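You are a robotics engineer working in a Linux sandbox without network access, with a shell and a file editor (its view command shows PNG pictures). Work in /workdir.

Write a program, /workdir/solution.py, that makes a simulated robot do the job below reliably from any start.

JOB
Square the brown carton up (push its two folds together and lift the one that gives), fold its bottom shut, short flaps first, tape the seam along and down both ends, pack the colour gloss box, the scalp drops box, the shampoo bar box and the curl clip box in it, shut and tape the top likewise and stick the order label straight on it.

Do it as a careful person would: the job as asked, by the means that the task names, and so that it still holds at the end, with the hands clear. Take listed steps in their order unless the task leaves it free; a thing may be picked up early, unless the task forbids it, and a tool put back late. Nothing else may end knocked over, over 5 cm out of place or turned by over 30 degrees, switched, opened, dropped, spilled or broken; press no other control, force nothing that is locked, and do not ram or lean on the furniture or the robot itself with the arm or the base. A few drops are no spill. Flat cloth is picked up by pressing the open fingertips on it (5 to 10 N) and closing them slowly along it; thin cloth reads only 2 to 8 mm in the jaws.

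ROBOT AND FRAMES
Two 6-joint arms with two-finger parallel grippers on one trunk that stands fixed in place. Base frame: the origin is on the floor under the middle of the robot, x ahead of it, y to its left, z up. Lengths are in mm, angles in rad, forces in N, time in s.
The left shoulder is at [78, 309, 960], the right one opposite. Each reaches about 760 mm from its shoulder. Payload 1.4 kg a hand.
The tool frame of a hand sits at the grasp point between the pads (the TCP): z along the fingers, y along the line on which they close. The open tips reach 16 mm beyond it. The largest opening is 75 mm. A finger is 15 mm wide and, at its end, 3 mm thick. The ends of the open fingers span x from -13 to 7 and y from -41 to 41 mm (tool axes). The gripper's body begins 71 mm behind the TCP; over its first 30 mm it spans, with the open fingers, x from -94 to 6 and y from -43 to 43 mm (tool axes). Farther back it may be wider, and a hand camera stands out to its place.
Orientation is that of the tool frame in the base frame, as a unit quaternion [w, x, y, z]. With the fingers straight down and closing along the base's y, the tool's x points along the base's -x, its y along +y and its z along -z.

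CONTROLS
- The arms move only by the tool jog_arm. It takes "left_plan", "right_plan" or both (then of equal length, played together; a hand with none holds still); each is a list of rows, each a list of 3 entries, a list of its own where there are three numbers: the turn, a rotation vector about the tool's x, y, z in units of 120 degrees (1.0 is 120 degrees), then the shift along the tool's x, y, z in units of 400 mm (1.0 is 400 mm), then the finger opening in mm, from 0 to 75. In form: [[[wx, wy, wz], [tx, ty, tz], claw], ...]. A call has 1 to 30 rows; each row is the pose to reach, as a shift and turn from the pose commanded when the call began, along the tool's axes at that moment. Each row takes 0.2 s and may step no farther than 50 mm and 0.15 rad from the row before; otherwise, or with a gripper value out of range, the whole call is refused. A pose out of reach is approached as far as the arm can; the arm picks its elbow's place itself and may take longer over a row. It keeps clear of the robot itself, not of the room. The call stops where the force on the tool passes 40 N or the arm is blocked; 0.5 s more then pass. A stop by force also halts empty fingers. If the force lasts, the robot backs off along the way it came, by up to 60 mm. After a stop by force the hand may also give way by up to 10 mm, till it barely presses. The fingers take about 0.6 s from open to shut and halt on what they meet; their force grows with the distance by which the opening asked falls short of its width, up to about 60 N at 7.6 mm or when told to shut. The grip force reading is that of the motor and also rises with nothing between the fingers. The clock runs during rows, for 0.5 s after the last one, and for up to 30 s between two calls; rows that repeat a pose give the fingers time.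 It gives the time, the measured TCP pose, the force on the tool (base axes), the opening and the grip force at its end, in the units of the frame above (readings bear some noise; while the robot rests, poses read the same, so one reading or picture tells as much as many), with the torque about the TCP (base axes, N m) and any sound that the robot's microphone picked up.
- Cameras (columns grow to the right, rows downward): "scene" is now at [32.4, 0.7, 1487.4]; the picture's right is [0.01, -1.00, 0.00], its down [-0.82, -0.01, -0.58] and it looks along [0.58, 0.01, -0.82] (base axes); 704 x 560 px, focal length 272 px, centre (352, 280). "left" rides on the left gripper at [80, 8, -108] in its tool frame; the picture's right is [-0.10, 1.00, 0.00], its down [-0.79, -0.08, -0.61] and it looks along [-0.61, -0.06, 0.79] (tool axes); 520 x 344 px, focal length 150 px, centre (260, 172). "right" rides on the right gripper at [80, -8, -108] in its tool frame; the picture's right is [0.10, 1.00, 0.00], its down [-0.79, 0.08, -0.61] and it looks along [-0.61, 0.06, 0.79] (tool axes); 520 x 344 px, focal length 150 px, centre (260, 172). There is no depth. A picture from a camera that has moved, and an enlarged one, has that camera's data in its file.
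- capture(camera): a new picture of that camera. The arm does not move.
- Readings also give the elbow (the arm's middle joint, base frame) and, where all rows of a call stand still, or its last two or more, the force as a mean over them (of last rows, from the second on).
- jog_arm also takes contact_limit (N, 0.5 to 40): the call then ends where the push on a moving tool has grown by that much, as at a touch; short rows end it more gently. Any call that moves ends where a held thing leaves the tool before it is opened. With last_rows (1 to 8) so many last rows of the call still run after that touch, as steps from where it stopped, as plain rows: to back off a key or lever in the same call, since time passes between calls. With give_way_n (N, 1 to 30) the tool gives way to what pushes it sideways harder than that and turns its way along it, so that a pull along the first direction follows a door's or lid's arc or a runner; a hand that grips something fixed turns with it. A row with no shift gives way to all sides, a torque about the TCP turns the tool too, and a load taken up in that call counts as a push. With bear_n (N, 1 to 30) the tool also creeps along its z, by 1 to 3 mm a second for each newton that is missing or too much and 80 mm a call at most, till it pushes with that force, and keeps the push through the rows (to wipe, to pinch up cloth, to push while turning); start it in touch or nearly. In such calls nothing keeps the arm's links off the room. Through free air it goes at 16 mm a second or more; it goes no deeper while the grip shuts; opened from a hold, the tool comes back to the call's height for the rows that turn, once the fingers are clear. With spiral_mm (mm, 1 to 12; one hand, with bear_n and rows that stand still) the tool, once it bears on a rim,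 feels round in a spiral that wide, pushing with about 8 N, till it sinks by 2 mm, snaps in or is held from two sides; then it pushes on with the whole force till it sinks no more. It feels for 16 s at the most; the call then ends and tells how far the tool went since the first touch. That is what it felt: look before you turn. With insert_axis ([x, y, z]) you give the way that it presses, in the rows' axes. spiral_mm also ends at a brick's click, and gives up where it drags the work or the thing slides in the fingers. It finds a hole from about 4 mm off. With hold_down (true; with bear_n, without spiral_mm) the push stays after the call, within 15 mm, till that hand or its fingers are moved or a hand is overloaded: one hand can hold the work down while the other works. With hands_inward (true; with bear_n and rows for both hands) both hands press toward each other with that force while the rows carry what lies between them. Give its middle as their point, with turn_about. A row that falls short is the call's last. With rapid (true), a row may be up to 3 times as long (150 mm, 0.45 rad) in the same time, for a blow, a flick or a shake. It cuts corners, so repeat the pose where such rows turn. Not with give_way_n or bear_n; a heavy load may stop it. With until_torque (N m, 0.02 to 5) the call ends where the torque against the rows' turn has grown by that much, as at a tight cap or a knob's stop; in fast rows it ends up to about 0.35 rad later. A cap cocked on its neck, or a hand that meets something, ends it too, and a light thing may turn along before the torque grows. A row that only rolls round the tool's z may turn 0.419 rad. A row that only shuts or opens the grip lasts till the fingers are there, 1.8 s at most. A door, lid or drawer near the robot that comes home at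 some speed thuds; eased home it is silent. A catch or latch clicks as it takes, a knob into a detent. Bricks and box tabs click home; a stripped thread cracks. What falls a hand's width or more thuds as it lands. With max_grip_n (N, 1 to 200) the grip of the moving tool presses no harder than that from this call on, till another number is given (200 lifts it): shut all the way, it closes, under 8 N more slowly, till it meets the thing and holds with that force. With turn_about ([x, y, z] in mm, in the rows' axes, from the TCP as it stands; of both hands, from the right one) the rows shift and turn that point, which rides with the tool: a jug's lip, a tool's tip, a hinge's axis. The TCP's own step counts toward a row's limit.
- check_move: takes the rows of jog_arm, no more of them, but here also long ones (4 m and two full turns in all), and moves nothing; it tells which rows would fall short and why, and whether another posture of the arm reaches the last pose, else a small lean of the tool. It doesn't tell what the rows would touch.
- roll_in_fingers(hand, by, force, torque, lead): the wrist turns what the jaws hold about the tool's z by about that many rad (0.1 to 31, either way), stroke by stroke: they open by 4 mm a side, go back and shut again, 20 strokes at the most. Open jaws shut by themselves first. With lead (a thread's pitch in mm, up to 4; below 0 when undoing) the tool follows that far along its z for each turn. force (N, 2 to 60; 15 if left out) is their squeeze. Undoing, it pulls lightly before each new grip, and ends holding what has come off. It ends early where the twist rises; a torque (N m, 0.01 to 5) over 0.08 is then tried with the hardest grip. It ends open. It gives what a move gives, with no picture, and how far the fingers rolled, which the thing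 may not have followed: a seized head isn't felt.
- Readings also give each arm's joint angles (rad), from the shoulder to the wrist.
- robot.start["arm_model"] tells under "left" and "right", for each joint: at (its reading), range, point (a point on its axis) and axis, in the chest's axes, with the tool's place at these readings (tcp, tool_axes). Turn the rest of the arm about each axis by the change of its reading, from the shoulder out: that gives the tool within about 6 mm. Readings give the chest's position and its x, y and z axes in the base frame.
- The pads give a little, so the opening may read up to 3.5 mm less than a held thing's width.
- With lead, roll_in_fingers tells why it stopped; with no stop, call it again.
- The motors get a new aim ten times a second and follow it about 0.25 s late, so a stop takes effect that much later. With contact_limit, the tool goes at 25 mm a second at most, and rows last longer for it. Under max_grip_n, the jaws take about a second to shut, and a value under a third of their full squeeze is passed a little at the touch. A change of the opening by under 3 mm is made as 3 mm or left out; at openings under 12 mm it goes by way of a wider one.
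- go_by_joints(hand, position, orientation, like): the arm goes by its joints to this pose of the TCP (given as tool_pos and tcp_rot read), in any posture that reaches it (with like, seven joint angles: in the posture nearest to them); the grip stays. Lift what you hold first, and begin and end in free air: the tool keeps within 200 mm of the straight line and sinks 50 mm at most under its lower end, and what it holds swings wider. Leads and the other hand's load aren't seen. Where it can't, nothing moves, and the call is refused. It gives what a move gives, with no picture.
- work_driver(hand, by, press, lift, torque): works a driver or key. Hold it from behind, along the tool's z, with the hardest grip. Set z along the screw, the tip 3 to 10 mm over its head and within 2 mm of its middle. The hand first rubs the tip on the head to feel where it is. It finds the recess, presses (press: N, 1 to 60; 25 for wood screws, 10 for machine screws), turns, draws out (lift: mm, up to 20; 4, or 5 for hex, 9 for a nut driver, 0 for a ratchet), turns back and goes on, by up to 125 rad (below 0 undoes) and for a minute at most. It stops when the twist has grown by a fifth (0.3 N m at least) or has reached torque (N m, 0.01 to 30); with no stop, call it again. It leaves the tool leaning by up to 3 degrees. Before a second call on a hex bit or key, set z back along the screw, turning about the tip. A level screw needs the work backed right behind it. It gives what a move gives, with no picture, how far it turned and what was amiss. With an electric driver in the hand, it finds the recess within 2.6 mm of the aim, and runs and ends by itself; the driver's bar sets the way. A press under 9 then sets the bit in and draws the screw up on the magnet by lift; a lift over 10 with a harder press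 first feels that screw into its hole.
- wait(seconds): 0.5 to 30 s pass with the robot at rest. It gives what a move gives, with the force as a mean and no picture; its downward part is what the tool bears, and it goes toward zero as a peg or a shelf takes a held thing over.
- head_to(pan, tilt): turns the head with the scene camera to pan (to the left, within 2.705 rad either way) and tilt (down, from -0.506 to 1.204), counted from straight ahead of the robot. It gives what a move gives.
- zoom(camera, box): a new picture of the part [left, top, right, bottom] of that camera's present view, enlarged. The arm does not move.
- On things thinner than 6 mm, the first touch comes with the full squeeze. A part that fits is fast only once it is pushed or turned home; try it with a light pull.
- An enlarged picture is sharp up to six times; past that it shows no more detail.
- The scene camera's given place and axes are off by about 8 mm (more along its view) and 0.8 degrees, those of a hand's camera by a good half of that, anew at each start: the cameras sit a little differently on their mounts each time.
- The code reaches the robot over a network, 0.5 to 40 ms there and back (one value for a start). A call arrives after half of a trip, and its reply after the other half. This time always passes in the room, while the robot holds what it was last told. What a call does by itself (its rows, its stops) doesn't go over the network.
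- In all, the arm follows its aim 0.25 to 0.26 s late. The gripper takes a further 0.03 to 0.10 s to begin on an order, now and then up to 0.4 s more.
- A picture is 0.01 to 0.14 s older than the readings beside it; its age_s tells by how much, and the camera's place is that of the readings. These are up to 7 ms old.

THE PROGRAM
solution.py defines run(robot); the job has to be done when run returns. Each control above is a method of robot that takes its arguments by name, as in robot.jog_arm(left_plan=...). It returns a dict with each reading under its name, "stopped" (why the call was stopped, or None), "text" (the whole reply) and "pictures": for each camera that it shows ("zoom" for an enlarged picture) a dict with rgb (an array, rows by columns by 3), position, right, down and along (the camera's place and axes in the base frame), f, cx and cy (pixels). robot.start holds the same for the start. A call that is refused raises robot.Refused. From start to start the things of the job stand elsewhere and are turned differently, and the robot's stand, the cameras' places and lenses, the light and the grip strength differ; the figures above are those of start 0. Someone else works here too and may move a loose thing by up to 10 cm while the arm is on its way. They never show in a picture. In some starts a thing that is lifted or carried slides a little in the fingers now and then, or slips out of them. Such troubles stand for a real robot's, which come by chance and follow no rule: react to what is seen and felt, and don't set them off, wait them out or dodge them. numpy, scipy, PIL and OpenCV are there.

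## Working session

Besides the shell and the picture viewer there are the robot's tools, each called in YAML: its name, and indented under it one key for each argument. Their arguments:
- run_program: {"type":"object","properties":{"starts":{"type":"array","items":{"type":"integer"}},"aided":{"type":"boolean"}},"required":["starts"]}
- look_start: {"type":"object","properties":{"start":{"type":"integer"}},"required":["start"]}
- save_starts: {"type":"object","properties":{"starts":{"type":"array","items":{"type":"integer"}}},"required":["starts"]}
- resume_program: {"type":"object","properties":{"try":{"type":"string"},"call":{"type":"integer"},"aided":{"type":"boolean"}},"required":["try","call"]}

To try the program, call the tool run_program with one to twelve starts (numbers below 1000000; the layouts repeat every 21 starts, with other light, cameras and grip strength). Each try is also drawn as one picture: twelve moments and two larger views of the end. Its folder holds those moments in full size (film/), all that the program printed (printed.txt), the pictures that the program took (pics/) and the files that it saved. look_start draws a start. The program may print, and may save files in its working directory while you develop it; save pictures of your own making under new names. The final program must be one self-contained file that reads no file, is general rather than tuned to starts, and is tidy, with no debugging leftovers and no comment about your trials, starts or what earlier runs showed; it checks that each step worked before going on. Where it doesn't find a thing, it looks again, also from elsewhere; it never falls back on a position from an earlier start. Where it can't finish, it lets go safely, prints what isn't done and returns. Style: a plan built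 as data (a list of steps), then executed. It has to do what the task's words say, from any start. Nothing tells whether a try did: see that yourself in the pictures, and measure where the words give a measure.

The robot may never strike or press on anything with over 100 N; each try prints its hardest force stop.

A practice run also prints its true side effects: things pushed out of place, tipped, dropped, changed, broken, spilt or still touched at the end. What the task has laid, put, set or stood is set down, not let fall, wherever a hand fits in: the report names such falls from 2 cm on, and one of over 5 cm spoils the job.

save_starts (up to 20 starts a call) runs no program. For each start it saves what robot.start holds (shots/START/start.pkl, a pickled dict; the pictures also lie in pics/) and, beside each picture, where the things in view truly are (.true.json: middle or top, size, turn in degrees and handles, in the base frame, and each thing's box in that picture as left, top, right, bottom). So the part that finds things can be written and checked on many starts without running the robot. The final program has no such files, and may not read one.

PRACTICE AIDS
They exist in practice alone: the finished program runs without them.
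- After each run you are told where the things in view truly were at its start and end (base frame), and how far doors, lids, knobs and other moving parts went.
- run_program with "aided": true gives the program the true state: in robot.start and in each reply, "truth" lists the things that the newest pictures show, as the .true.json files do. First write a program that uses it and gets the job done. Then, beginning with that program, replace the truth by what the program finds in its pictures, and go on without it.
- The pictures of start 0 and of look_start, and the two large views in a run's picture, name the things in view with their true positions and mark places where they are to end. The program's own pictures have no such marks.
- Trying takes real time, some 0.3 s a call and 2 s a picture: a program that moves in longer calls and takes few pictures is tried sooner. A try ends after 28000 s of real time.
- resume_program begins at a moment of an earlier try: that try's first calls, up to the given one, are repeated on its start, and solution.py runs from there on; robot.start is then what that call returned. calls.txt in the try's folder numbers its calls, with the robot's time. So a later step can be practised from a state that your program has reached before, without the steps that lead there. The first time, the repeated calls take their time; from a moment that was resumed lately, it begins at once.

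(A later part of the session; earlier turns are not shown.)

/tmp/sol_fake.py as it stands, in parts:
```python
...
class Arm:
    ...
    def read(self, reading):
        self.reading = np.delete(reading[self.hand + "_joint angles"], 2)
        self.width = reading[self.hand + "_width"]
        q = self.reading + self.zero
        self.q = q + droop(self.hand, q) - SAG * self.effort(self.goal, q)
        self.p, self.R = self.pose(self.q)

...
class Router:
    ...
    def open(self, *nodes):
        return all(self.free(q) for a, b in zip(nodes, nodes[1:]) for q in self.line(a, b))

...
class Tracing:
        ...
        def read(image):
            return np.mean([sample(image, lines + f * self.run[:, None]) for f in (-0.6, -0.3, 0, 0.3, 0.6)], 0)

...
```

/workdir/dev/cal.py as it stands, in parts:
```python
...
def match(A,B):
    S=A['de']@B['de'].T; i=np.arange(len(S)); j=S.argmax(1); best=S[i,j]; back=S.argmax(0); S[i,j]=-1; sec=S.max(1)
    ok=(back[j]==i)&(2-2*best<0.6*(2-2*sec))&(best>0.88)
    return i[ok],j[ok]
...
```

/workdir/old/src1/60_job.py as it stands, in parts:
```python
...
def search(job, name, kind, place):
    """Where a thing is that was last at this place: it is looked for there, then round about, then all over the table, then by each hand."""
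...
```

```bash
cd /workdir; cat > dev/longs.py <<'E'
import sys,re,glob
for d in sorted(sum((glob.glob(f'/workdir/runs/{r}_start*') for r in sys.argv[1:]),[])):
    try: L=open(d+'/out.txt').read().split('\n')
    except: continue
    for i,l in enumerate(L):
        if l.startswith('fold') and ('front' in l or 'back' in l):
            aim=L[i-1]; f=eval(l[5:].replace('np.float64',''))
            a=eval(aim.split(' ',2)[2].replace('np.float64',''))
            tr=[]; j=i+1
            while j<len(L) and not L[j].startswith(('aim','==','MISHAP')):
                if 'trace' in L[j]: tr.append(L[j])
                j+=1
            if not tr: print(d[-12:], 'no trace'); continue
            m=re.match(r'\s*trace (\d+) f=(\S+) lag=(\S+) l a=(\S+) e=(\[.*?\]) r a=(\S+) e=(\[.*?\])',tr[-1])
            al,ar=float(m[4]),float(m[6]); 
            w=[h for h,an in (('left',al),('right',ar)) if f[h][0][0] in ('front','back') and an>0]
            if not w: print(d[-12:], f, 'none'); continue
            h=w[0]; k=h=='right'
            fm=max(float(re.search(r'f=(\S+)',t)[1]) for t in tr)
            other=f['left' if k else 'right'][0][0]
            print(d[-11:],h[0],f[h][0][0],f[h][0][1],'vs',other,'z',a[k][2],'x',a[k][3],'->',(al,ar)[k],'n',len(tr),'fmax',fm,m[7 if k else 5])
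E
python3 dev/longs.py 087 088 089 090 094 | cut -c1-170; cat /tmp/all.txt | tail -3
```

```text
/087_start1 r front -1 vs back z [0.21, -0.0, -0.98] x [-0.49, 0.87, -0.1] -> 90.0 n 14 fmax 1.0 [-0. -0. -4.]
/087_start1 r front -1 vs back z [0.0, 0.41, -0.91] x [-0.5, 0.79, 0.35] -> 90.0 n 12 fmax 1.0 [1. 2. 4.]
087_start13 r back -1 vs front z [0.2, 0.35, -0.91] x [-0.87, 0.5, 0.0] -> 90.0 n 13 fmax 2.2 [ 3. -2. -0.]
087_start13 l front -1 vs back z [0.37, -0.64, -0.67] x [0.87, 0.5, -0.0] -> 90.0 n 17 fmax 2.1 [-4. -1.  2.] o=[ 9. -3. 12.]
087_start13 l front 1 vs left z [0.72, -0.49, -0.5] x [-0.45, 0.22, -0.86] -> 26.0 n 18 fmax 3.5 [-15.  -5.  -2.] o=[ 9.  2. 18.]
087_start13 l front 1 vs left z [0.39, -0.44, -0.81] x [0.84, 0.53, 0.12] -> 90.0 n 19 fmax 2.0 [-3. -6. -1.] o=[ -9.   6. -12.]
087_start13 l back 1 vs front z [0.18, -0.56, -0.81] x [-0.88, -0.46, 0.12] -> 90.0 n 13 fmax 1.9 [ 6.  3. -0.] o=[-9. -2. -2.]
/087_start2 r back -1 vs front z [0.2, 0.35, -0.91] x [-0.87, 0.5, 0.0] -> 90.0 n 14 fmax 2.6 [ 1. -2.  2.]
/087_start2 l front -1 vs back z [0.72, -0.49, -0.5] x [-0.66, -0.23, -0.72] -> 90.0 n 20 fmax 3.2 [-3. -5.  4.] o=[ -3.  10. -14.]
/087_start2 r back -1 vs front z [0.2, 0.35, -0.91] x [-0.83, -0.44, -0.35] -> 90.0 n 7 fmax 1.0 [2. 1. 2.]
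/087_start6 r back -1 vs front z [0.35, 0.2, -0.91] x [0.04, -0.98, -0.2] -> 90.0 n 14 fmax 2.5 [-1.  0.  3.]
/087_start6 l front -1 vs back z [0.54, -0.68, -0.5] x [0.24, 0.69, -0.68] -> 90.0 n 18 fmax 3.4 [-1. -1. -1.] o=[-0. -1.  0.]
/087_start6 l front -1 vs back z [-0.1, -0.18, -0.98] x [-0.86, -0.48, 0.18] -> 90.0 n 12 fmax 1.0 [ 1. -1. -8.] o=[-2. -2.  1.]
/087_start6 l front -1 vs back z [-0.1, -0.18, -0.98] x [-0.86, -0.48, 0.18] -> 90.0 n 12 fmax 1.0 [ 2. -1.  0.] o=[-0. -4.  2.]
/087_start6 l front -1 vs back z [-0.1, -0.18, -0.98] x [-0.86, -0.48, 0.18] -> 90.0 n 12 fmax 1.0 [ 1. -1. -6.] o=[-1. -4.  2.]
/087_start6 l front -1 vs back z [-0.1, -0.18, -0.98] x [-0.86, -0.48, 0.18] -> 90.0 n 12 fmax 1.0 [-1.  2. -8.] o=[ 1. -6.  4.]
/087_start6 l front -1 vs back z [-0.1, -0.18, -0.98] x [-0.86, -0.48, 0.18] -> 90.0 n 12 fmax 1.0 [-2.  4. -9.] o=[-0. -5.  4.]
/087_start6 l front -1 vs back z [-0.1, -0.18, -0.98] x [-0.86, -0.48, 0.18] -> 90.0 n 12 fmax 1.0 [ -1.   3. -10.] o=[-0. -7.  4.]
/087_start6 l front -1 vs back z [-0.1, -0.18, -0.98] x [-0.86, -0.48, 0.18] -> 90.0 n 12 fmax 1.0 [ 1. -1. -3.] o=[ 0. -3.  2.]
/087_start6 l front -1 vs back z [-0.1, -0.18, -0.98] x [-0.86, -0.48, 0.18] -> 90.0 n 12 fmax 1.0 [ 2. -3.  3.] o=[-0. -2.  0.]
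/087_start6 l front -1 vs back z [-0.1, -0.18, -0.98] x [-0.86, -0.48, 0.18] -> 90.0 n 12 fmax 1.0 [-1.  1. -6.] o=[ 1. -4.  4.]
/087_start6 l front -1 vs back z [-0.1, -0.18, -0.98] x [-0.86, -0.48, 0.18] -> 90.0 n 12 fmax 1.0 [ 1. -1. -4.] o=[ 1. -3.  2.]
/087_start6 l front -1 vs back z [-0.1, -0.18, -0.98] x [-0.86, -0.48, 0.18] -> 90.0 n 12 fmax 1.0 [ 1. -1. -3.] o=[ 1. -4.  1.]
/087_start6 l front -1 vs back z [-0.1, -0.18, -0.98] x [-0.86, -0.48, 0.18] -> 90.0 n 12 fmax 1.0 [ 1. -4.  1.] o=[-2. -1. -1.]
/087_start6 l front -1 vs back z [-0.1, -0.18, -0.98] x [-0.86, -0.48, 0.18] -> 90.0 n 12 fmax 1.0 [-1.  2. -8.] o=[ 1. -4.  5.]
/087_start6 l front -1 vs back z [-0.1, -0.18, -0.98] x [-0.86, -0.48, 0.18] -> 90.0 n 12 fmax 1.0 [ 0. -1. -1.] o=[-1. -1. -1.]
/087_start6 l front -1 vs back z [-0.1, -0.18, -0.98] x [-0.86, -0.48, 0.18] -> 90.0 n 12 fmax 1.0 [ 1. -2. -0.] o=[-2. -1.  1.]
/087_start6 l front -1 vs back z [-0.1, -0.18, -0.98] x [-0.86, -0.48, 0.18] -> 90.0 n 12 fmax 1.0 [-0.  0. -6.] o=[ 1. -4.  2.]
/087_start6 l front -1 vs back z [-0.1, -0.18, -0.98] x [-0.86, -0.48, 0.18] -> 90.0 n 12 fmax 1.0 [ 1. -1. -0.] o=[-1. -2.  1.]
/087_start6 l front -1 vs back z [-0.1, -0.18, -0.98] x [-0.86, -0.48, 0.18] -> 90.0 n 12 fmax 1.0 [ 1. -1. -3.] o=[ 0. -3.  0.]
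/087_start8 r back -1 vs front z [0.35, 0.2, -0.91] x [0.04, -0.98, -0.2] -> 90.0 n 16 fmax 2.4 [-2. -0.  2.]
/087_start8 l front -1 vs back z [0.72, -0.49, -0.5] x [0.53, 0.84, -0.06] -> 90.0 n 14 fmax 2.2 [-0. -1.  6.] o=[ 8. -1. 14.]
089_start23 r back -1 vs front z [0.18, 0.56, -0.81] x [0.06, -0.83, -0.56] -> 90.0 n 13 fmax 2.0 [ 0. -0.  0.]
089_start23 l front -1 vs back z [0.13, -0.73, -0.67] x [0.89, 0.39, -0.25] -> 90.0 n 19 fmax 2.8 [ 3. -3.  6.]
089_start23 l front -1 vs back z [-0.06, -0.58, -0.81] x [0.85, 0.39, -0.35] -> 90.0 n 10 fmax 1.7 [-3.  1.  0.]
089_start23 l front 1 vs left z [0.57, -0.48, -0.67] x [0.78, 0.57, 0.25] -> 90.0 n 22 fmax 2.6 [-37. -10. -24.]
089_start23 l front 1 vs left z [0.57, -0.48, -0.67] x [0.78, 0.57, 0.25] -> 90.0 n 22 fmax 2.6 [-4. -1.  0.]
089_start23 r back 1 vs front z [0.35, 0.2, -0.91] x [-0.44, -0.83, -0.35] -> 90.0 n 11 fmax 1.5 [-1. -1.  5.]
089_start25 r back -1 vs front z [0.2, 0.35, -0.91] x [-0.87, 0.5, 0.0] -> 90.0 n 13 fmax 2.0 [ 4. -1. -2.]
089_start25 l front -1 vs back z [0.72, -0.49, -0.5] x [-0.66, -0.23, -0.72] -> 90.0 n 27 fmax 3.5 [-20. -13.   4.]
089_start25 l front -1 vs back z [0.37, -0.64, -0.67] x [0.87, 0.5, -0.0] -> 90.0 n 8 fmax 1.4 [-2. -4.  0.]
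089_start25 l front 1 vs left z [0.54, -0.68, -0.5] x [0.82, 0.56, 0.13] -> 90.0 n 19 fmax 2.1 [-36. -16. -13.]
089_start25 l front 1 vs left z [0.72, -0.49, -0.5] x [0.69, 0.62, 0.38] -> 90.0 n 20 fmax 2.3 [-28.   1. -37.]
089_start25 l front 1 vs left z [0.57, -0.48, -0.67] x [0.78, 0.57, 0.25] -> 90.0 n 20 fmax 2.1 [-6. -6. -2.]
089_start25 r back 1 vs front z [0.2, 0.35, -0.91] x [-0.46, -0.79, -0.41] -> 90.0 n 15 fmax 2.1 [5. 0. 1.]
089_start26 r back -1 vs front z [0.41, -0.0, -0.91] x [-0.46, 0.87, -0.2] -> 90.0 n 14 fmax 2.0 [ 1. -2.  2.]
089_start26 l front -1 vs back z [0.72, -0.49, -0.5] x [-0.69, -0.62, -0.38] -> 90.0 n 17 fmax 3.4 [-0.  0.  4.]
/089_start26 no trace
089_start26 l front 1 vs left z [0.37, -0.64, -0.67] x [0.87, 0.5, -0.0] -> 90.0 n 20 fmax 2.5 [-21.  -1. -16.]
089_start26 l front 1 vs left z [0.39, -0.44, -0.81] x [-0.91, -0.09, -0.39] -> 90.0 n 19 fmax 2.4 [-15.  -8.   4.]
089_start26 r back 1 vs front z [0.2, 0.35, -0.91] x [-0.46, -0.79, -0.41] -> 90.0 n 13 fmax 1.8 [-1. -0.  2.]
089_start27 r back -1 vs front z [0.41, -0.0, -0.91] x [-0.46, 0.87, -0.2] -> 90.0 n 14 fmax 2.0 [2. 0. 1.]
089_start27 l front -1 vs back z [0.72, -0.49, -0.5] x [-0.69, -0.62, -0.38] -> 90.0 n 14 fmax 2.3 [-8. -6. -0.]
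089_start27 l front 1 vs left z [0.72, -0.49, -0.5] x [0.69, 0.62, 0.38] -> 90.0 n 19 fmax 2.0 [-35. -26.  -6.]
089_start27 l front 1 vs left z [0.72, -0.49, -0.5] x [0.69, 0.62, 0.38] -> 45.0 n 14 fmax 2.3 [ -9.   6. -27.]
089_start27 l front 1 vs left z [0.72, -0.49, -0.5] x [0.69, 0.62, 0.38] -> 90.0 n 19 fmax 2.0 [-37. -27.  -7.]
089_start27 l front 1 vs left z [0.72, -0.49, -0.5] x [0.69, 0.62, 0.38] -> 90.0 n 19 fmax 2.3 [-13. -12.  -1.]
089_start27 r back 1 vs front z [0.18, 0.56, -0.81] x [-0.82, -0.37, -0.44] -> 90.0 n 14 fmax 2.0 [-9. -2.  1.]
089_start29 r back -1 vs front z [0.41, -0.0, -0.91] x [-0.46, 0.87, -0.2] -> 90.0 n 15 fmax 1.9 [-0. -1.  0.]
089_start29 l front -1 vs back z [0.54, -0.68, -0.5] x [0.24, 0.69, -0.68] -> 90.0 n 21 fmax 3.0 [11.  9.  3.]
089_start29 l front -1 vs back z [0.72, -0.49, -0.5] x [-0.69, -0.62, -0.38] -> 90.0 n 8 fmax 1.3 [-7. -6. -1.]
089_start29 l front -1 vs back z [0.72, -0.49, -0.5] x [-0.69, -0.62, -0.38] -> 90.0 n 7 fmax 1.0 [-5. -3.  1.]
089_start29 l front -1 vs back z [0.54, -0.68, -0.5] x [0.61, 0.72, -0.32] -> 90.0 n 7 fmax 1.0 [-0. -0. -1.]
089_start29 l front -1 vs back z [0.54, -0.68, -0.5] x [0.61, 0.72, -0.32] -> 90.0 n 7 fmax 1.0 [-1. -3.  2.]
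089_start29 l front -1 vs back z [0.54, -0.68, -0.5] x [0.61, 0.72, -0.32] -> 90.0 n 7 fmax 1.0 [-1. -1.  2.]
089_start29 l front -1 vs back z [0.54, -0.68, -0.5] x [0.61, 0.72, -0.32] -> 90.0 n 7 fmax 1.0 [-1. -0.  2.]
089_start29 l front -1 vs back z [0.54, -0.68, -0.5] x [0.61, 0.72, -0.32] -> 90.0 n 7 fmax 1.0 [-2. -2.  1.]
089_start29 l front -1 vs back z [0.54, -0.68, -0.5] x [0.61, 0.72, -0.32] -> 90.0 n 7 fmax 1.0 [-2. -1.  2.]
089_start29 l front -1 vs back z [0.54, -0.68, -0.5] x [0.61, 0.72, -0.32] -> 90.0 n 7 fmax 1.0 [-1. -1.  1.]
089_start29 l front -1 vs back z [0.54, -0.68, -0.5] x [0.61, 0.72, -0.32] -> 90.0 n 7 fmax 1.0 [-1. -1.  1.]
089_start29 l front 1 vs left z [0.83, -0.26, -0.5] x [-0.54, -0.6, -0.59] -> 90.0 n 21 fmax 2.2 [-28. -14.  -1.]
089_start29 l front 1 vs left z [0.72, -0.49, -0.5] x [0.69, 0.62, 0.38] -> 90.0 n 20 fmax 2.4 [-33. -20. -17.]
089_start29 l front 1 vs left z [0.72, -0.49, -0.5] x [0.69, 0.62, 0.38] -> 18.0 n 8 fmax 1.1 [-7. -5. -5.]
089_start29 l front 1 vs left z [0.57, -0.48, -0.67] x [0.78, 0.57, 0.25] -> 90.0 n 16 fmax 1.7 [-11. -11.   2.]
089_start29 r back 1 vs front z [0.35, 0.2, -0.91] x [-0.79, -0.46, -0.41] -> 90.0 n 13 fmax 1.9 [-9. -6.  0.]
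089_start29 l back 1 vs front z [0.37, -0.64, -0.67] x [0.87, 0.5, -0.0] -> 90.0 n 11 fmax 1.0 [-3. -2. -0.]
089_start29 l back 1 vs front z [0.37, -0.64, -0.67] x [0.87, 0.5, -0.0] -> 90.0 n 11 fmax 1.0 [-3. -2.  2.]
089_start29 l back 1 vs front z [0.57, -0.48, -0.67] x [0.78, 0.57, 0.25] -> 90.0 n 11 fmax 1.0 [-1. -0.  0.]
089_start29 l back 1 vs front z [0.13, -0.73, -0.67] x [0.89, 0.39, -0.25] -> 90.0 n 11 fmax 1.0 [ 2. -0.  2.]
089_start29 l back 1 vs front z [0.13, -0.73, -0.67] x [0.89, 0.39, -0.25] -> 90.0 n 10 fmax 1.0 [-0. -2.  3.]
089_start29 l back 1 vs front z [0.57, -0.48, -0.67] x [0.78, 0.57, 0.25] -> 90.0 n 10 fmax 1.0 [-3. -4.  0.]
089_start29 l back 1 vs front z [0.13, -0.73, -0.67] x [0.89, 0.39, -0.25] -> 90.0 n 10 fmax 1.0 [-1. -2.  3.]
089_start29 l back 1 vs front z [0.13, -0.73, -0.67] x [0.89, 0.39, -0.25] -> 90.0 n 10 fmax 1.0 [-2. -3.  3.]
089_start29 l back 1 vs front z [0.39, -0.44, -0.81] x [-0.84, -0.53, -0.12] -> 90.0 n 10 fmax 1.0 [-3.  0.  3.]
089_start29 l back 1 vs front z [0.37, -0.64, -0.67] x [0.87, 0.5, -0.0] -> 90.0 n 10 fmax 1.0 [-1. -2.  2.]
089_start29 l back 1 vs front z [0.37, -0.64, -0.67] x [0.87, 0.5, -0.0] -> 90.0 n 14 fmax 1.0 [-0. -0.  2.]
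089_start29 l back 1 vs front z [0.37, -0.64, -0.67] x [0.87, 0.5, -0.0] -> 90.0 n 14 fmax 1.0 [-2. -1.  2.]
089_start30 r back -1 vs front z [0.35, 0.2, -0.91] x [0.04, -0.98, -0.2] -> 90.0 n 15 fmax 1.9 [ 1. -0. -0.]
089_start30 l front -1 vs back z [0.13, -0.73, -0.67] x [0.89, 0.39, -0.25] -> 90.0 n 27 fmax 3.5 [-1. -6.  7.]
089_start30 l front -1 vs back z [0.37, -0.64, -0.67] x [0.87, 0.5, -0.0] -> 90.0 n 10 fmax 1.5 [-9. -6.  2.]
090_start34 r back -1 vs front z [0.35, 0.2, -0.91] x [-0.5, 0.87, -0.0] -> 90.0 n 14 fmax 1.9 [ 3. -2. -0.]
090_start34 l front -1 vs back z [0.72, -0.49, -0.5] x [-0.66, -0.23, -0.72] -> 90.0 n 19 fmax 3.4 [4. 2. 1.]
090_start34 l front 1 vs left z [0.57, -0.48, -0.67] x [0.78, 0.57, 0.25] -> 16.0 n 8 fmax 1.0 [ -9.  -0. -13.]
090_start34 l front 1 vs left z [0.39, -0.44, -0.81] x [0.84, 0.53, 0.12] -> 61.0 n 12 fmax 1.9 [-33. -14. -14.]
090_start34 l front 1 vs left z [0.39, -0.44, -0.81] x [0.84, 0.53, 0.12] -> 90.0 n 18 fmax 2.4 [-20. -11.  -1.]
090_start34 r back 1 vs front z [0.2, 0.35, -0.91] x [-0.83, -0.44, -0.35] -> 90.0 n 14 fmax 1.9 [ 8. -2.  2.]
090_start36 r back -1 vs front z [0.41, -0.0, -0.91] x [-0.46, 0.87, -0.2] -> 9.0 n 10 fmax 3.5 [7. 3. 4.]
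090_start36 r back -1 vs front z [0.18, 0.56, -0.81] x [0.06, -0.83, -0.56] -> 12.0 n 10 fmax 3.5 [8. 2. 4.]
090_start36 r back -1 vs front z [0.35, 0.2, -0.91] x [0.04, -0.98, -0.2] -> 12.0 n 10 fmax 3.5 [9. 4. 5.]
090_start36 r back -1 vs front z [0.35, 0.2, -0.91] x [-0.5, 0.87, -0.0] -> 12.0 n 10 fmax 3.5 [9. 3. 6.]
090_start36 r back -1 vs front z [0.16, 0.13, -0.98] x [-0.5, 0.86, 0.04] -> 20.0 n 20 fmax 3.5 [14.  4.  5.]
090_start36 r back -1 vs front z [0.16, 0.13, -0.98] x [-0.5, 0.86, 0.04] -> 20.0 n 12 fmax 3.5 [12.  4.  2.]
090_start36 r back -1 vs front z [0.16, 0.13, -0.98] x [-0.5, 0.86, 0.04] -> 20.0 n 20 fmax 3.5 [10.  4.  2.]
090_start36 r back -1 vs front z [0.35, 0.2, -0.91] x [0.04, -0.98, -0.2] -> 11.0 n 10 fmax 3.5 [4. 2. 9.]
090_start36 r back -1 vs front z [0.16, 0.13, -0.98] x [-0.01, 0.99, 0.13] -> 11.0 n 10 fmax 3.5 [7. 3. 3.]
090_start36 r back -1 vs front z [0.41, -0.0, -0.91] x [-0.46, 0.87, -0.2] -> 12.0 n 10 fmax 3.5 [7. 3. 5.]
090_start36 r front -1 vs back z [0.21, -0.0, -0.98] x [-0.98, -0.0, -0.21] -> 25.0 n 21 fmax 3.5 [-10.  -2.   4.]
090_start36 l back -1 vs front z [0.37, -0.64, -0.67] x [-0.33, 0.58, -0.74] -> 11.0 n 10 fmax 3.5 [9. 4. 4.]
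090_start36 r back -1 vs front z [0.41, -0.0, -0.91] x [-0.46, 0.87, -0.2] -> 11.0 n 10 fmax 3.5 [6. 1. 5.]
090_start36 r back -1 vs front z [0.41, -0.0, -0.91] x [-0.46, 0.87, -0.2] -> 12.0 n 10 fmax 3.5 [6. 3. 5.]
090_start36 r back -1 vs front z [0.41, -0.0, -0.91] x [-0.46, 0.87, -0.2] -> 11.0 n 10 fmax 3.5 [6. 3. 5.]
090_start36 r back -1 vs front z [0.41, -0.0, -0.91] x [-0.46, 0.87, -0.2] -> 11.0 n 10 fmax 3.5 [5. 3. 5.]
090_start36 r back -1 vs front z [0.41, -0.0, -0.91] x [-0.46, 0.87, -0.2] -> 11.0 n 10 fmax 3.5 [7. 3. 4.]
090_start36 r back -1 vs front z [0.41, -0.0, -0.91] x [-0.46, 0.87, -0.2] -> 12.0 n 10 fmax 3.5 [7. 3. 4.]
090_start36 r back -1 vs front z [0.41, -0.0, -0.91] x [-0.46, 0.87, -0.2] -> 12.0 n 10 fmax 3.5 [7. 3. 4.]
090_start36 r back -1 vs front z [0.16, 0.13, -0.98] x [-0.01, 0.99, 0.13] -> 12.0 n 10 fmax 3.5 [8. 3. 3.]
094_start35 r back -1 vs front z [0.41, -0.0, -0.91] x [-0.46, 0.87, -0.2] -> 90.0 n 14 fmax 2.0 [2. 0. 1.]
094_start35 l front -1 vs back z [0.72, -0.49, -0.5] x [-0.69, -0.62, -0.38] -> 45.0 n 23 fmax 3.5 [-29.   1. -33.]
094_start35 l front -1 vs back z [0.37, -0.64, -0.67] x [0.87, 0.5, -0.0] -> 27.0 n 7 fmax 2.8 [ 33.  29. -16.]
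094_start35 l front -1 vs back z [0.37, -0.64, -0.67] x [0.87, 0.5, -0.0] -> 90.0 n 9 fmax 1.4 [-5. -5.  2.]
16 9 carries 1 warn == gunback done #880 t=1615.4 cpu=0.3
17 8 carries 2 warn == gunback done #855 t=1582.5 cpu=0.3
18 8 carries 0 warn == gunback done #851 t=1583.1 cpu=0.3
```

```bash
cd /workdir; sed -n '/== short/,/== long/p' runs/090_start34/out.txt | grep 'trace\|TRUE\|^fold' | cut -c1-130; echo; sed -n '/== tshort/,/== tlong/p' runs/090_start34/out.txt | grep 'trace\|TRUE\|^fold\|^aim\|MISH\|STOP' | cut -c1-150 | sed 's/np.float64//g' | tail -75 | head -62
```

```text
  TRUE  #333 [ 439.1 -151.4  864. ] psi=107.3 ang=87.4  up=[ 0. -0.] n=4
fold {'left': (('front', -1), 0.0), 'right': (('back', -1), 0.0)}
  TRUE  #344 [ 439.  -151.2  864. ] psi=107.2 ang=87.4 lb=95 rb=94 up=[-0. -0.] n=11
  trace 1 f=1.0 lag=10 l a=0 e=[-5. -1. -2.] r a=10 e=[4. 2. 2.]
  trace 1 f=1.4 lag=7 l a=0 e=[-4. -1. -2.] r a=10 e=[2. 1. 1.]
  trace 1 f=1.7 lag=5 l a=0 e=[-4. -1. -3.] r a=10 e=[-0.  1.  0.]
  trace 2 f=1.9 lag=-12 l a=0 e=[ 3.  5. -3.] r a=19 e=[-6.  0. -6.]
  trace 3 f=1.4 lag=-4 l a=0 e=[ 2.  3. -0.] r a=28 e=[ 1. -0. -3.]
  trace 4 f=1.3 lag=3 l a=0 e=[1. 2. 0.] r a=37 e=[5. 1. 1.]
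  trace 5 f=1.4 lag=8 l a=0 e=[0. 2. 0.] r a=46 e=[8. 2. 4.]
  trace 5 f=1.7 lag=4 l a=0 e=[-0.  1. -0.] r a=46 e=[5. 1. 2.]
  trace 6 f=1.8 lag=-5 l a=0 e=[-0.  1. -0.] r a=55 e=[-1. -1. -5.]
  trace 7 f=1.6 lag=-2 l a=0 e=[-0.  1.  0.] r a=64 e=[ 1. -1. -2.]
  trace 8 f=1.6 lag=1 l a=0 e=[1. 2. 1.] r a=73 e=[ 3. -0.  0.]
  trace 9 f=1.6 lag=-0 l a=0 e=[-0.  1. -1.] r a=82 e=[ 2. -1. -0.]
  trace 10 f=1.6 lag=-2 l a=0 e=[-0. -1. -1.] r a=90 e=[ 3. -2. -2.]
  trace 11 f=1.6 lag=-0 l a=0 e=[ 1. -0.  1.] r a=90 e=[ 3. -2. -0.]
  TRUE  #372 [ 436.4 -150.6  864. ] psi=106.0 ang=87.8 rb=89 up=[ 0. -0.] n=5
fold {'left': (('front', -1), 0.0), 'right': (('back', -1), 0.0)}
  TRUE  #383 [ 437.  -150.8  864. ] psi=105.6 ang=87.8 bb=52 rb=89 lb=93 up=[0. 0.] n=11
  trace 1 f=1.0 lag=1 l a=9 e=[-3. -1. -5.] r a=0 e=[ 0.  1. -2.]
  trace 2 f=1.1 lag=2 l a=18 e=[ -8.  -3. -13.] r a=0 e=[ 3. -1.  1.]
  trace 3 f=1.1 lag=8 l a=27 e=[-15.  -5. -13.] r a=0 e=[ 2. -1.  0.]
  trace 3 f=1.4 lag=8 l a=27 e=[-14.  -5. -10.] r a=0 e=[ 2. -1. -1.]
  trace 3 f=1.8 lag=8 l a=27 e=[-14.  -5. -11.] r a=0 e=[ 3. -0. -1.]
  trace 3 f=2.1 lag=7 l a=27 e=[-14.  -4. -13.] r a=0 e=[ 2.  1. -1.]
  trace 3 f=2.4 lag=8 l a=27 e=[-14.  -4. -13.] r a=0 e=[ 2.  1. -2.]
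  trace 3 f=2.7 lag=7 l a=27 e=[-14.  -3. -13.] r a=0 e=[ 3.  1. -1.]
  trace 3 f=3.0 lag=7 l a=27 e=[-14.  -3. -13.] r a=0 e=[ 3.  0. -0.]
  trace 3 f=3.2 lag=3 l a=27 e=[-12.   0. -14.] r a=0 e=[ 1. -0.  1.]
  trace 4 f=3.4 lag=-3 l a=36 e=[-13.   5. -19.] r a=0 e=[-1. -2. -2.]
  trace 5 f=3.2 lag=-0 l a=45 e=[-16.   3. -18.] r a=0 e=[ 4. -1. -3.]
  trace 6 f=3.2 lag=1 l a=54 e=[-20.   0. -16.] r a=0 e=[ 6. -2. -1.]
  trace 7 f=3.3 lag=-33 l a=63 e=[ 12.  19. -22.] r a=0 e=[-11.  -5.  -2.]
  trace 8 f=2.0 lag=-29 l a=72 e=[ 11.  22. -19.] r a=0 e=[-16.  -5.  -3.]
  trace 9 f=0.8 lag=-13 l a=81 e=[  9.  15. -11.] r a=0 e=[-1. -2.  4.]
  trace 10 f=0.5 lag=-1 l a=90 e=[ 4.  2. -1.] r a=0 e=[-2. -0.  0.]
  trace 11 f=0.5 lag=2 l a=90 e=[5. 1. 2.] r a=0 e=[-2. -1. -3.]
  trace 12 f=0.6 lag=1 l a=90 e=[4. 2. 1.] r a=0 e=[ 0. -1.  1.]
  TRUE  #416 [ 382.6 -171.7  864.5] psi=96.2 ang=90.1 rb=88 fb=47 up=[-0.4 -0.3] n=5

aim -0.0 [('l', -0.0, [0.06, -0.86, -0.5], [1.0, 0.04, 0.06]), ('r', 1.0, [0.0, 0.0, -1.0], [-0.5, 0.87, 0.0])]
aim 0.2 [('l', (0.29), [0.54, -0.24, -0.81], [-0.48, -0.87, -0.06]), ('r', (0.2), [-0.13, 0.73, -0.67], [-0.99, -0.06, 0.13])]
aim -0.01 [('l', -0.01, [0.32, -0.81, -0.5], [0.93, 0.17, 0.32]), ('r', 0.4, [0.0, 0.0, -1.0], [0.0, 1.0, 0.0])]
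aim 0.37 [('l', 1.0, [0.35, -0.2, -0.91], [-0.83, -0.52, -0.2]), ('r', (0.37), [0.13, 0.73, -0.67], [-0.83, -0.29, -0.48])]
aim -0.0 [('l', -0.0, [0.06, -0.86, -0.5], [1.0, 0.04, 0.06]), ('r', 1.0, [0.0, 0.0, -1.0], [-0.5, 0.87, 0.0])]
aim 0.2 [('l', 0.39, [0.54, -0.24, -0.81], [-0.76, -0.55, -0.35]), ('r', (0.2), [-0.13, 0.73, -0.67], [-0.99, -0.06, 0.13])]
aim 0.37 [('l', 1.0, [0.39, -0.44, -0.81], [0.84, 0.53, 0.12]), ('r', (0.37), [0.13, 0.73, -0.67], [-0.83, -0.29, -0.48])]
fold {'left': (('front', 1), (50.0)), 'right': (('left', 1), (30.0))}
  TRUE  #982 [ 442.2 -147.   790. ] psi=-75.4 ang=88.5 lt=85 ft=18 lb=90 rt=93 bb=90 fb=90 up=[ 0. -0.] n=11
  trace 1 f=1.0 lag=0 l a=16 e=[-1. -0. -0.] r a=68 e=[-3. -1.  0.]
  trace 2 f=1.0 lag=0 l a=16 e=[-0. -0.  0.] r a=79 e=[-7. -3. -7.]
  trace 3 f=1.0 lag=0 l a=16 e=[-1.  0. -2.] r a=90 e=[-7. -3. -6.]
  trace 4 f=1.0 lag=0 l a=16 e=[-0.  0.  0.] r a=101 e=[-7. -3. -5.]
  trace 5 f=1.0 lag=0 l a=16 e=[-1. -1.  1.] r a=112 e=[-6. -3.  3.]
  trace 6 f=1.0 lag=0 l a=16 e=[-5. -0. -1.] r a=112 e=[-6. -2.  3.]
  trace 7 f=1.0 lag=1 l a=25 e=[-4.  1. -5.] r a=112 e=[-8. -1.  1.]
  trace 8 f=1.0 lag=3 l a=34 e=[-8.  0. -6.] r a=112 e=[-5. -2.  3.]
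  trace 9 f=1.2 lag=6 l a=43 e=[-11.  -4.  -5.] r a=112 e=[-7. -2.  2.]
  trace 10 f=1.4 lag=7 l a=52 e=[-19.  -7.  -7.] r a=112 e=[-7. -2.  2.]
  trace 10 f=1.7 lag=6 l a=52 e=[-18.  -7.  -7.] r a=112 e=[-7. -2.  2.]
  trace 11 f=1.9 lag=5 l a=61 e=[-33. -14. -14.] r a=112 e=[-7. -2.  2.]
  TRUE  #1008 [ 450.7 -143.5  789.9] psi=-74.3 ang=87.0  up=[0.1 0. ] n=2
aim 0.35 [('l', 1.0, [0.39, -0.44, -0.81], [0.84, 0.53, 0.12]), ('r', (0.35), [0.13, 0.73, -0.67], [-0.83, -0.29, -0.48])]
aim -0.03 [('l', -0.03, [0.0, 0.0, -1.0], [-0.87, -0.5, 0.0]), ('r', 1.0, [0.0, 0.0, -1.0], [-0.5, 0.87, 0.0])]
aim 0.04 [('l', 0.04, [0.39, -0.44, -0.81], [-0.54, -0.82, 0.18]), ('r', (0.17), [-0.06, 0.58, -0.81], [-0.85, 0.39, 0.35])]
aim -0.03 [('l', -0.03, [0.0, 0.0, -1.0], [0.87, 0.5, 0.0]), ('r', (0.44), [0.16, 0.13, -0.98], [-0.01, 0.99, 0.13])]
aim 0.35 [('l', 1.0, [0.2, -0.35, -0.91], [0.87, 0.5, -0.0]), ('r', (0.35), [0.13, 0.73, -0.67], [-0.83, -0.29, -0.48])]
aim -0.03 [('l', -0.03, [-0.1, -0.18, -0.98], [-0.86, -0.48, 0.18]), ('r', 1.0, [0.0, 0.0, -1.0], [-0.5, 0.87, 0.0])]
aim 0.2 [('l', (0.24), [0.54, -0.24, -0.81], [-0.48, -0.87, -0.06]), ('r', (0.2), [-0.13, 0.73, -0.67], [-0.99, -0.06, 0.13])]
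aim -0.03 [('l', -0.03, [0.16, 0.13, -0.98], [-0.01, 0.99, 0.13]), ('r', 1.0, [0.16, 0.13, -0.98], [-0.5, 0.86, 0.04])]
aim 0.35 [('l', 1.0, [0.35, -0.2, -0.91], [-0.83, -0.52, -0.2]), ('r', (0.35), [0.13, 0.73, -0.67], [-0.83, -0.29, -0.48])]
aim -0.03 [('l', -0.03, [-0.1, -0.18, -0.98], [-0.86, -0.48, 0.18]), ('r', 1.0, [0.16, 0.13, -0.98], [-0.01, 0.99, 0.13])]
aim 0.2 [('l', (0.24), [0.54, -0.24, -0.81], [-0.48, -0.87, -0.06]), ('r', (0.2), [-0.13, 0.73, -0.67], [-0.99, -0.06, 0.13])]
aim 0.35 [('l', 1.0, [0.39, -0.44, -0.81], [0.84, 0.53, 0.12]), ('r', (0.35), [0.13, 0.73, -0.67], [-0.83, -0.29, -0.48])]
fold {'left': (('front', 1), (50.0)), 'right': (('left', 1), (30.0))}
  TRUE  #1018 [ 452. -147.  790.] psi=-75.5 ang=88.5 ft=18 lt=85 lb=90 rt=93 bb=90 fb=90 up=[-0. -0.] n=11
  trace 1 f=1.0 lag=0 l a=17 e=[-2.  3. -7.] r a=68 e=[-1. -2. -1.]
  trace 2 f=1.0 lag=0 l a=17 e=[-3.  2. -7.] r a=79 e=[-4.  2. -5.]
  trace 3 f=1.0 lag=0 l a=17 e=[-0.  4. -7.] r a=90 e=[-2. -2. -4.]
  trace 4 f=1.0 lag=0 l a=17 e=[-2.  3. -7.] r a=101 e=[-0. -5. -6.]
  trace 5 f=1.0 lag=0 l a=17 e=[-0.  2. -5.] r a=112 e=[-2. -1.  2.]
  trace 6 f=1.0 lag=0 l a=17 e=[-2.  0. -2.] r a=112 e=[-1. -1.  2.]
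  trace 7 f=1.0 lag=2 l a=26 e=[-5.  2. -3.] r a=112 e=[-2. -1. -1.]
  trace 8 f=1.1 lag=3 l a=35 e=[-5.  2. -2.] r a=112 e=[-1. -1.  4.]
  trace 9 f=1.2 lag=5 l a=44 e=[-10.  -2.  -3.] r a=112 e=[ 1. -1.  1.]
  trace 10 f=1.4 lag=8 l a=53 e=[-16.  -7.  -2.] r a=112 e=[-1. -1.  4.]
  trace 10 f=1.7 lag=7 l a=53 e=[-16.  -7.  -4.] r a=112 e=[ 1. -0.  3.]
  trace 10 f=2.0 lag=5 l a=53 e=[-15.  -6.  -6.] r a=112 e=[-1. -1.  4.]
  trace 11 f=2.2 lag=6 l a=62 e=[-16.  -7.  -3.] r a=112 e=[-2. -0. -1.]
  trace 12 f=2.4 lag=-2 l a=71 e=[-12.  -7.  -6.] r a=112 e=[-1. -0.  4.]
  trace 13 f=2.4 lag=-3 l a=80 e=[-16. -10.  -6.] r a=112 e=[ 0. -1.  2.]
  trace 14 f=2.2 lag=-1 l a=89 e=[-21. -12.  -1.] r a=112 e=[-0. -1.  4.]
  trace 15 f=2.2 lag=-2 l a=90 e=[-20. -11.  -2.] r a=112 e=[ 0. -1.  3.]
  trace 16 f=2.1 lag=-1 l a=90 e=[-20. -11.  -1.] r a=112 e=[-1. -0.  4.]
  TRUE  #1050 [ 451.6 -143.2  789.9] psi=-74.2 ang=86.8  up=[0.1 0. ] n=2
aim 0.7 [('l', (0.7), [0.06, -0.86, -0.5], [-0.47, 0.42, -0.78]), ('r', 1.0, [0.21, -0.0, -0.98], [-0.0, -1.0, -0.0])]
aim 1.0 [('l', 1.0, [0.72, -0.49, -0.5], [-0.45, 0.22, -0.86]), ('r', 1.0, [0.2, 0.35, -0.91], [-0.83, -0.44, -0.35])]
aim 1.0 [('l', 1.0, [0.72, -0.49, -0.5], [-0.45, 0.22, -0.86]), ('r', 1.0, [0.2, 0.35, -0.91], [-0.83, -0.44, -0.35])]
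fold {'left': (('front', 1), 0.0), 'right': (('back', 1), 0.0)}
  TRUE  #1060 [ 452.5 -146.6  790. ] psi=-75.3 ang=88.5 ft=52 fb=90 rt=93 lt=88 lb=90 up=[-0.  0.] n=11
  trace 1 f=1.0 lag=6 l a=0 e=[-4. -0. -1.] r a=10 e=[2. 2. 1.]
  trace 1 f=1.3 lag=4 l a=0 e=[-4. -0. -1.] r a=10 e=[ 1.  1. -2.]
```

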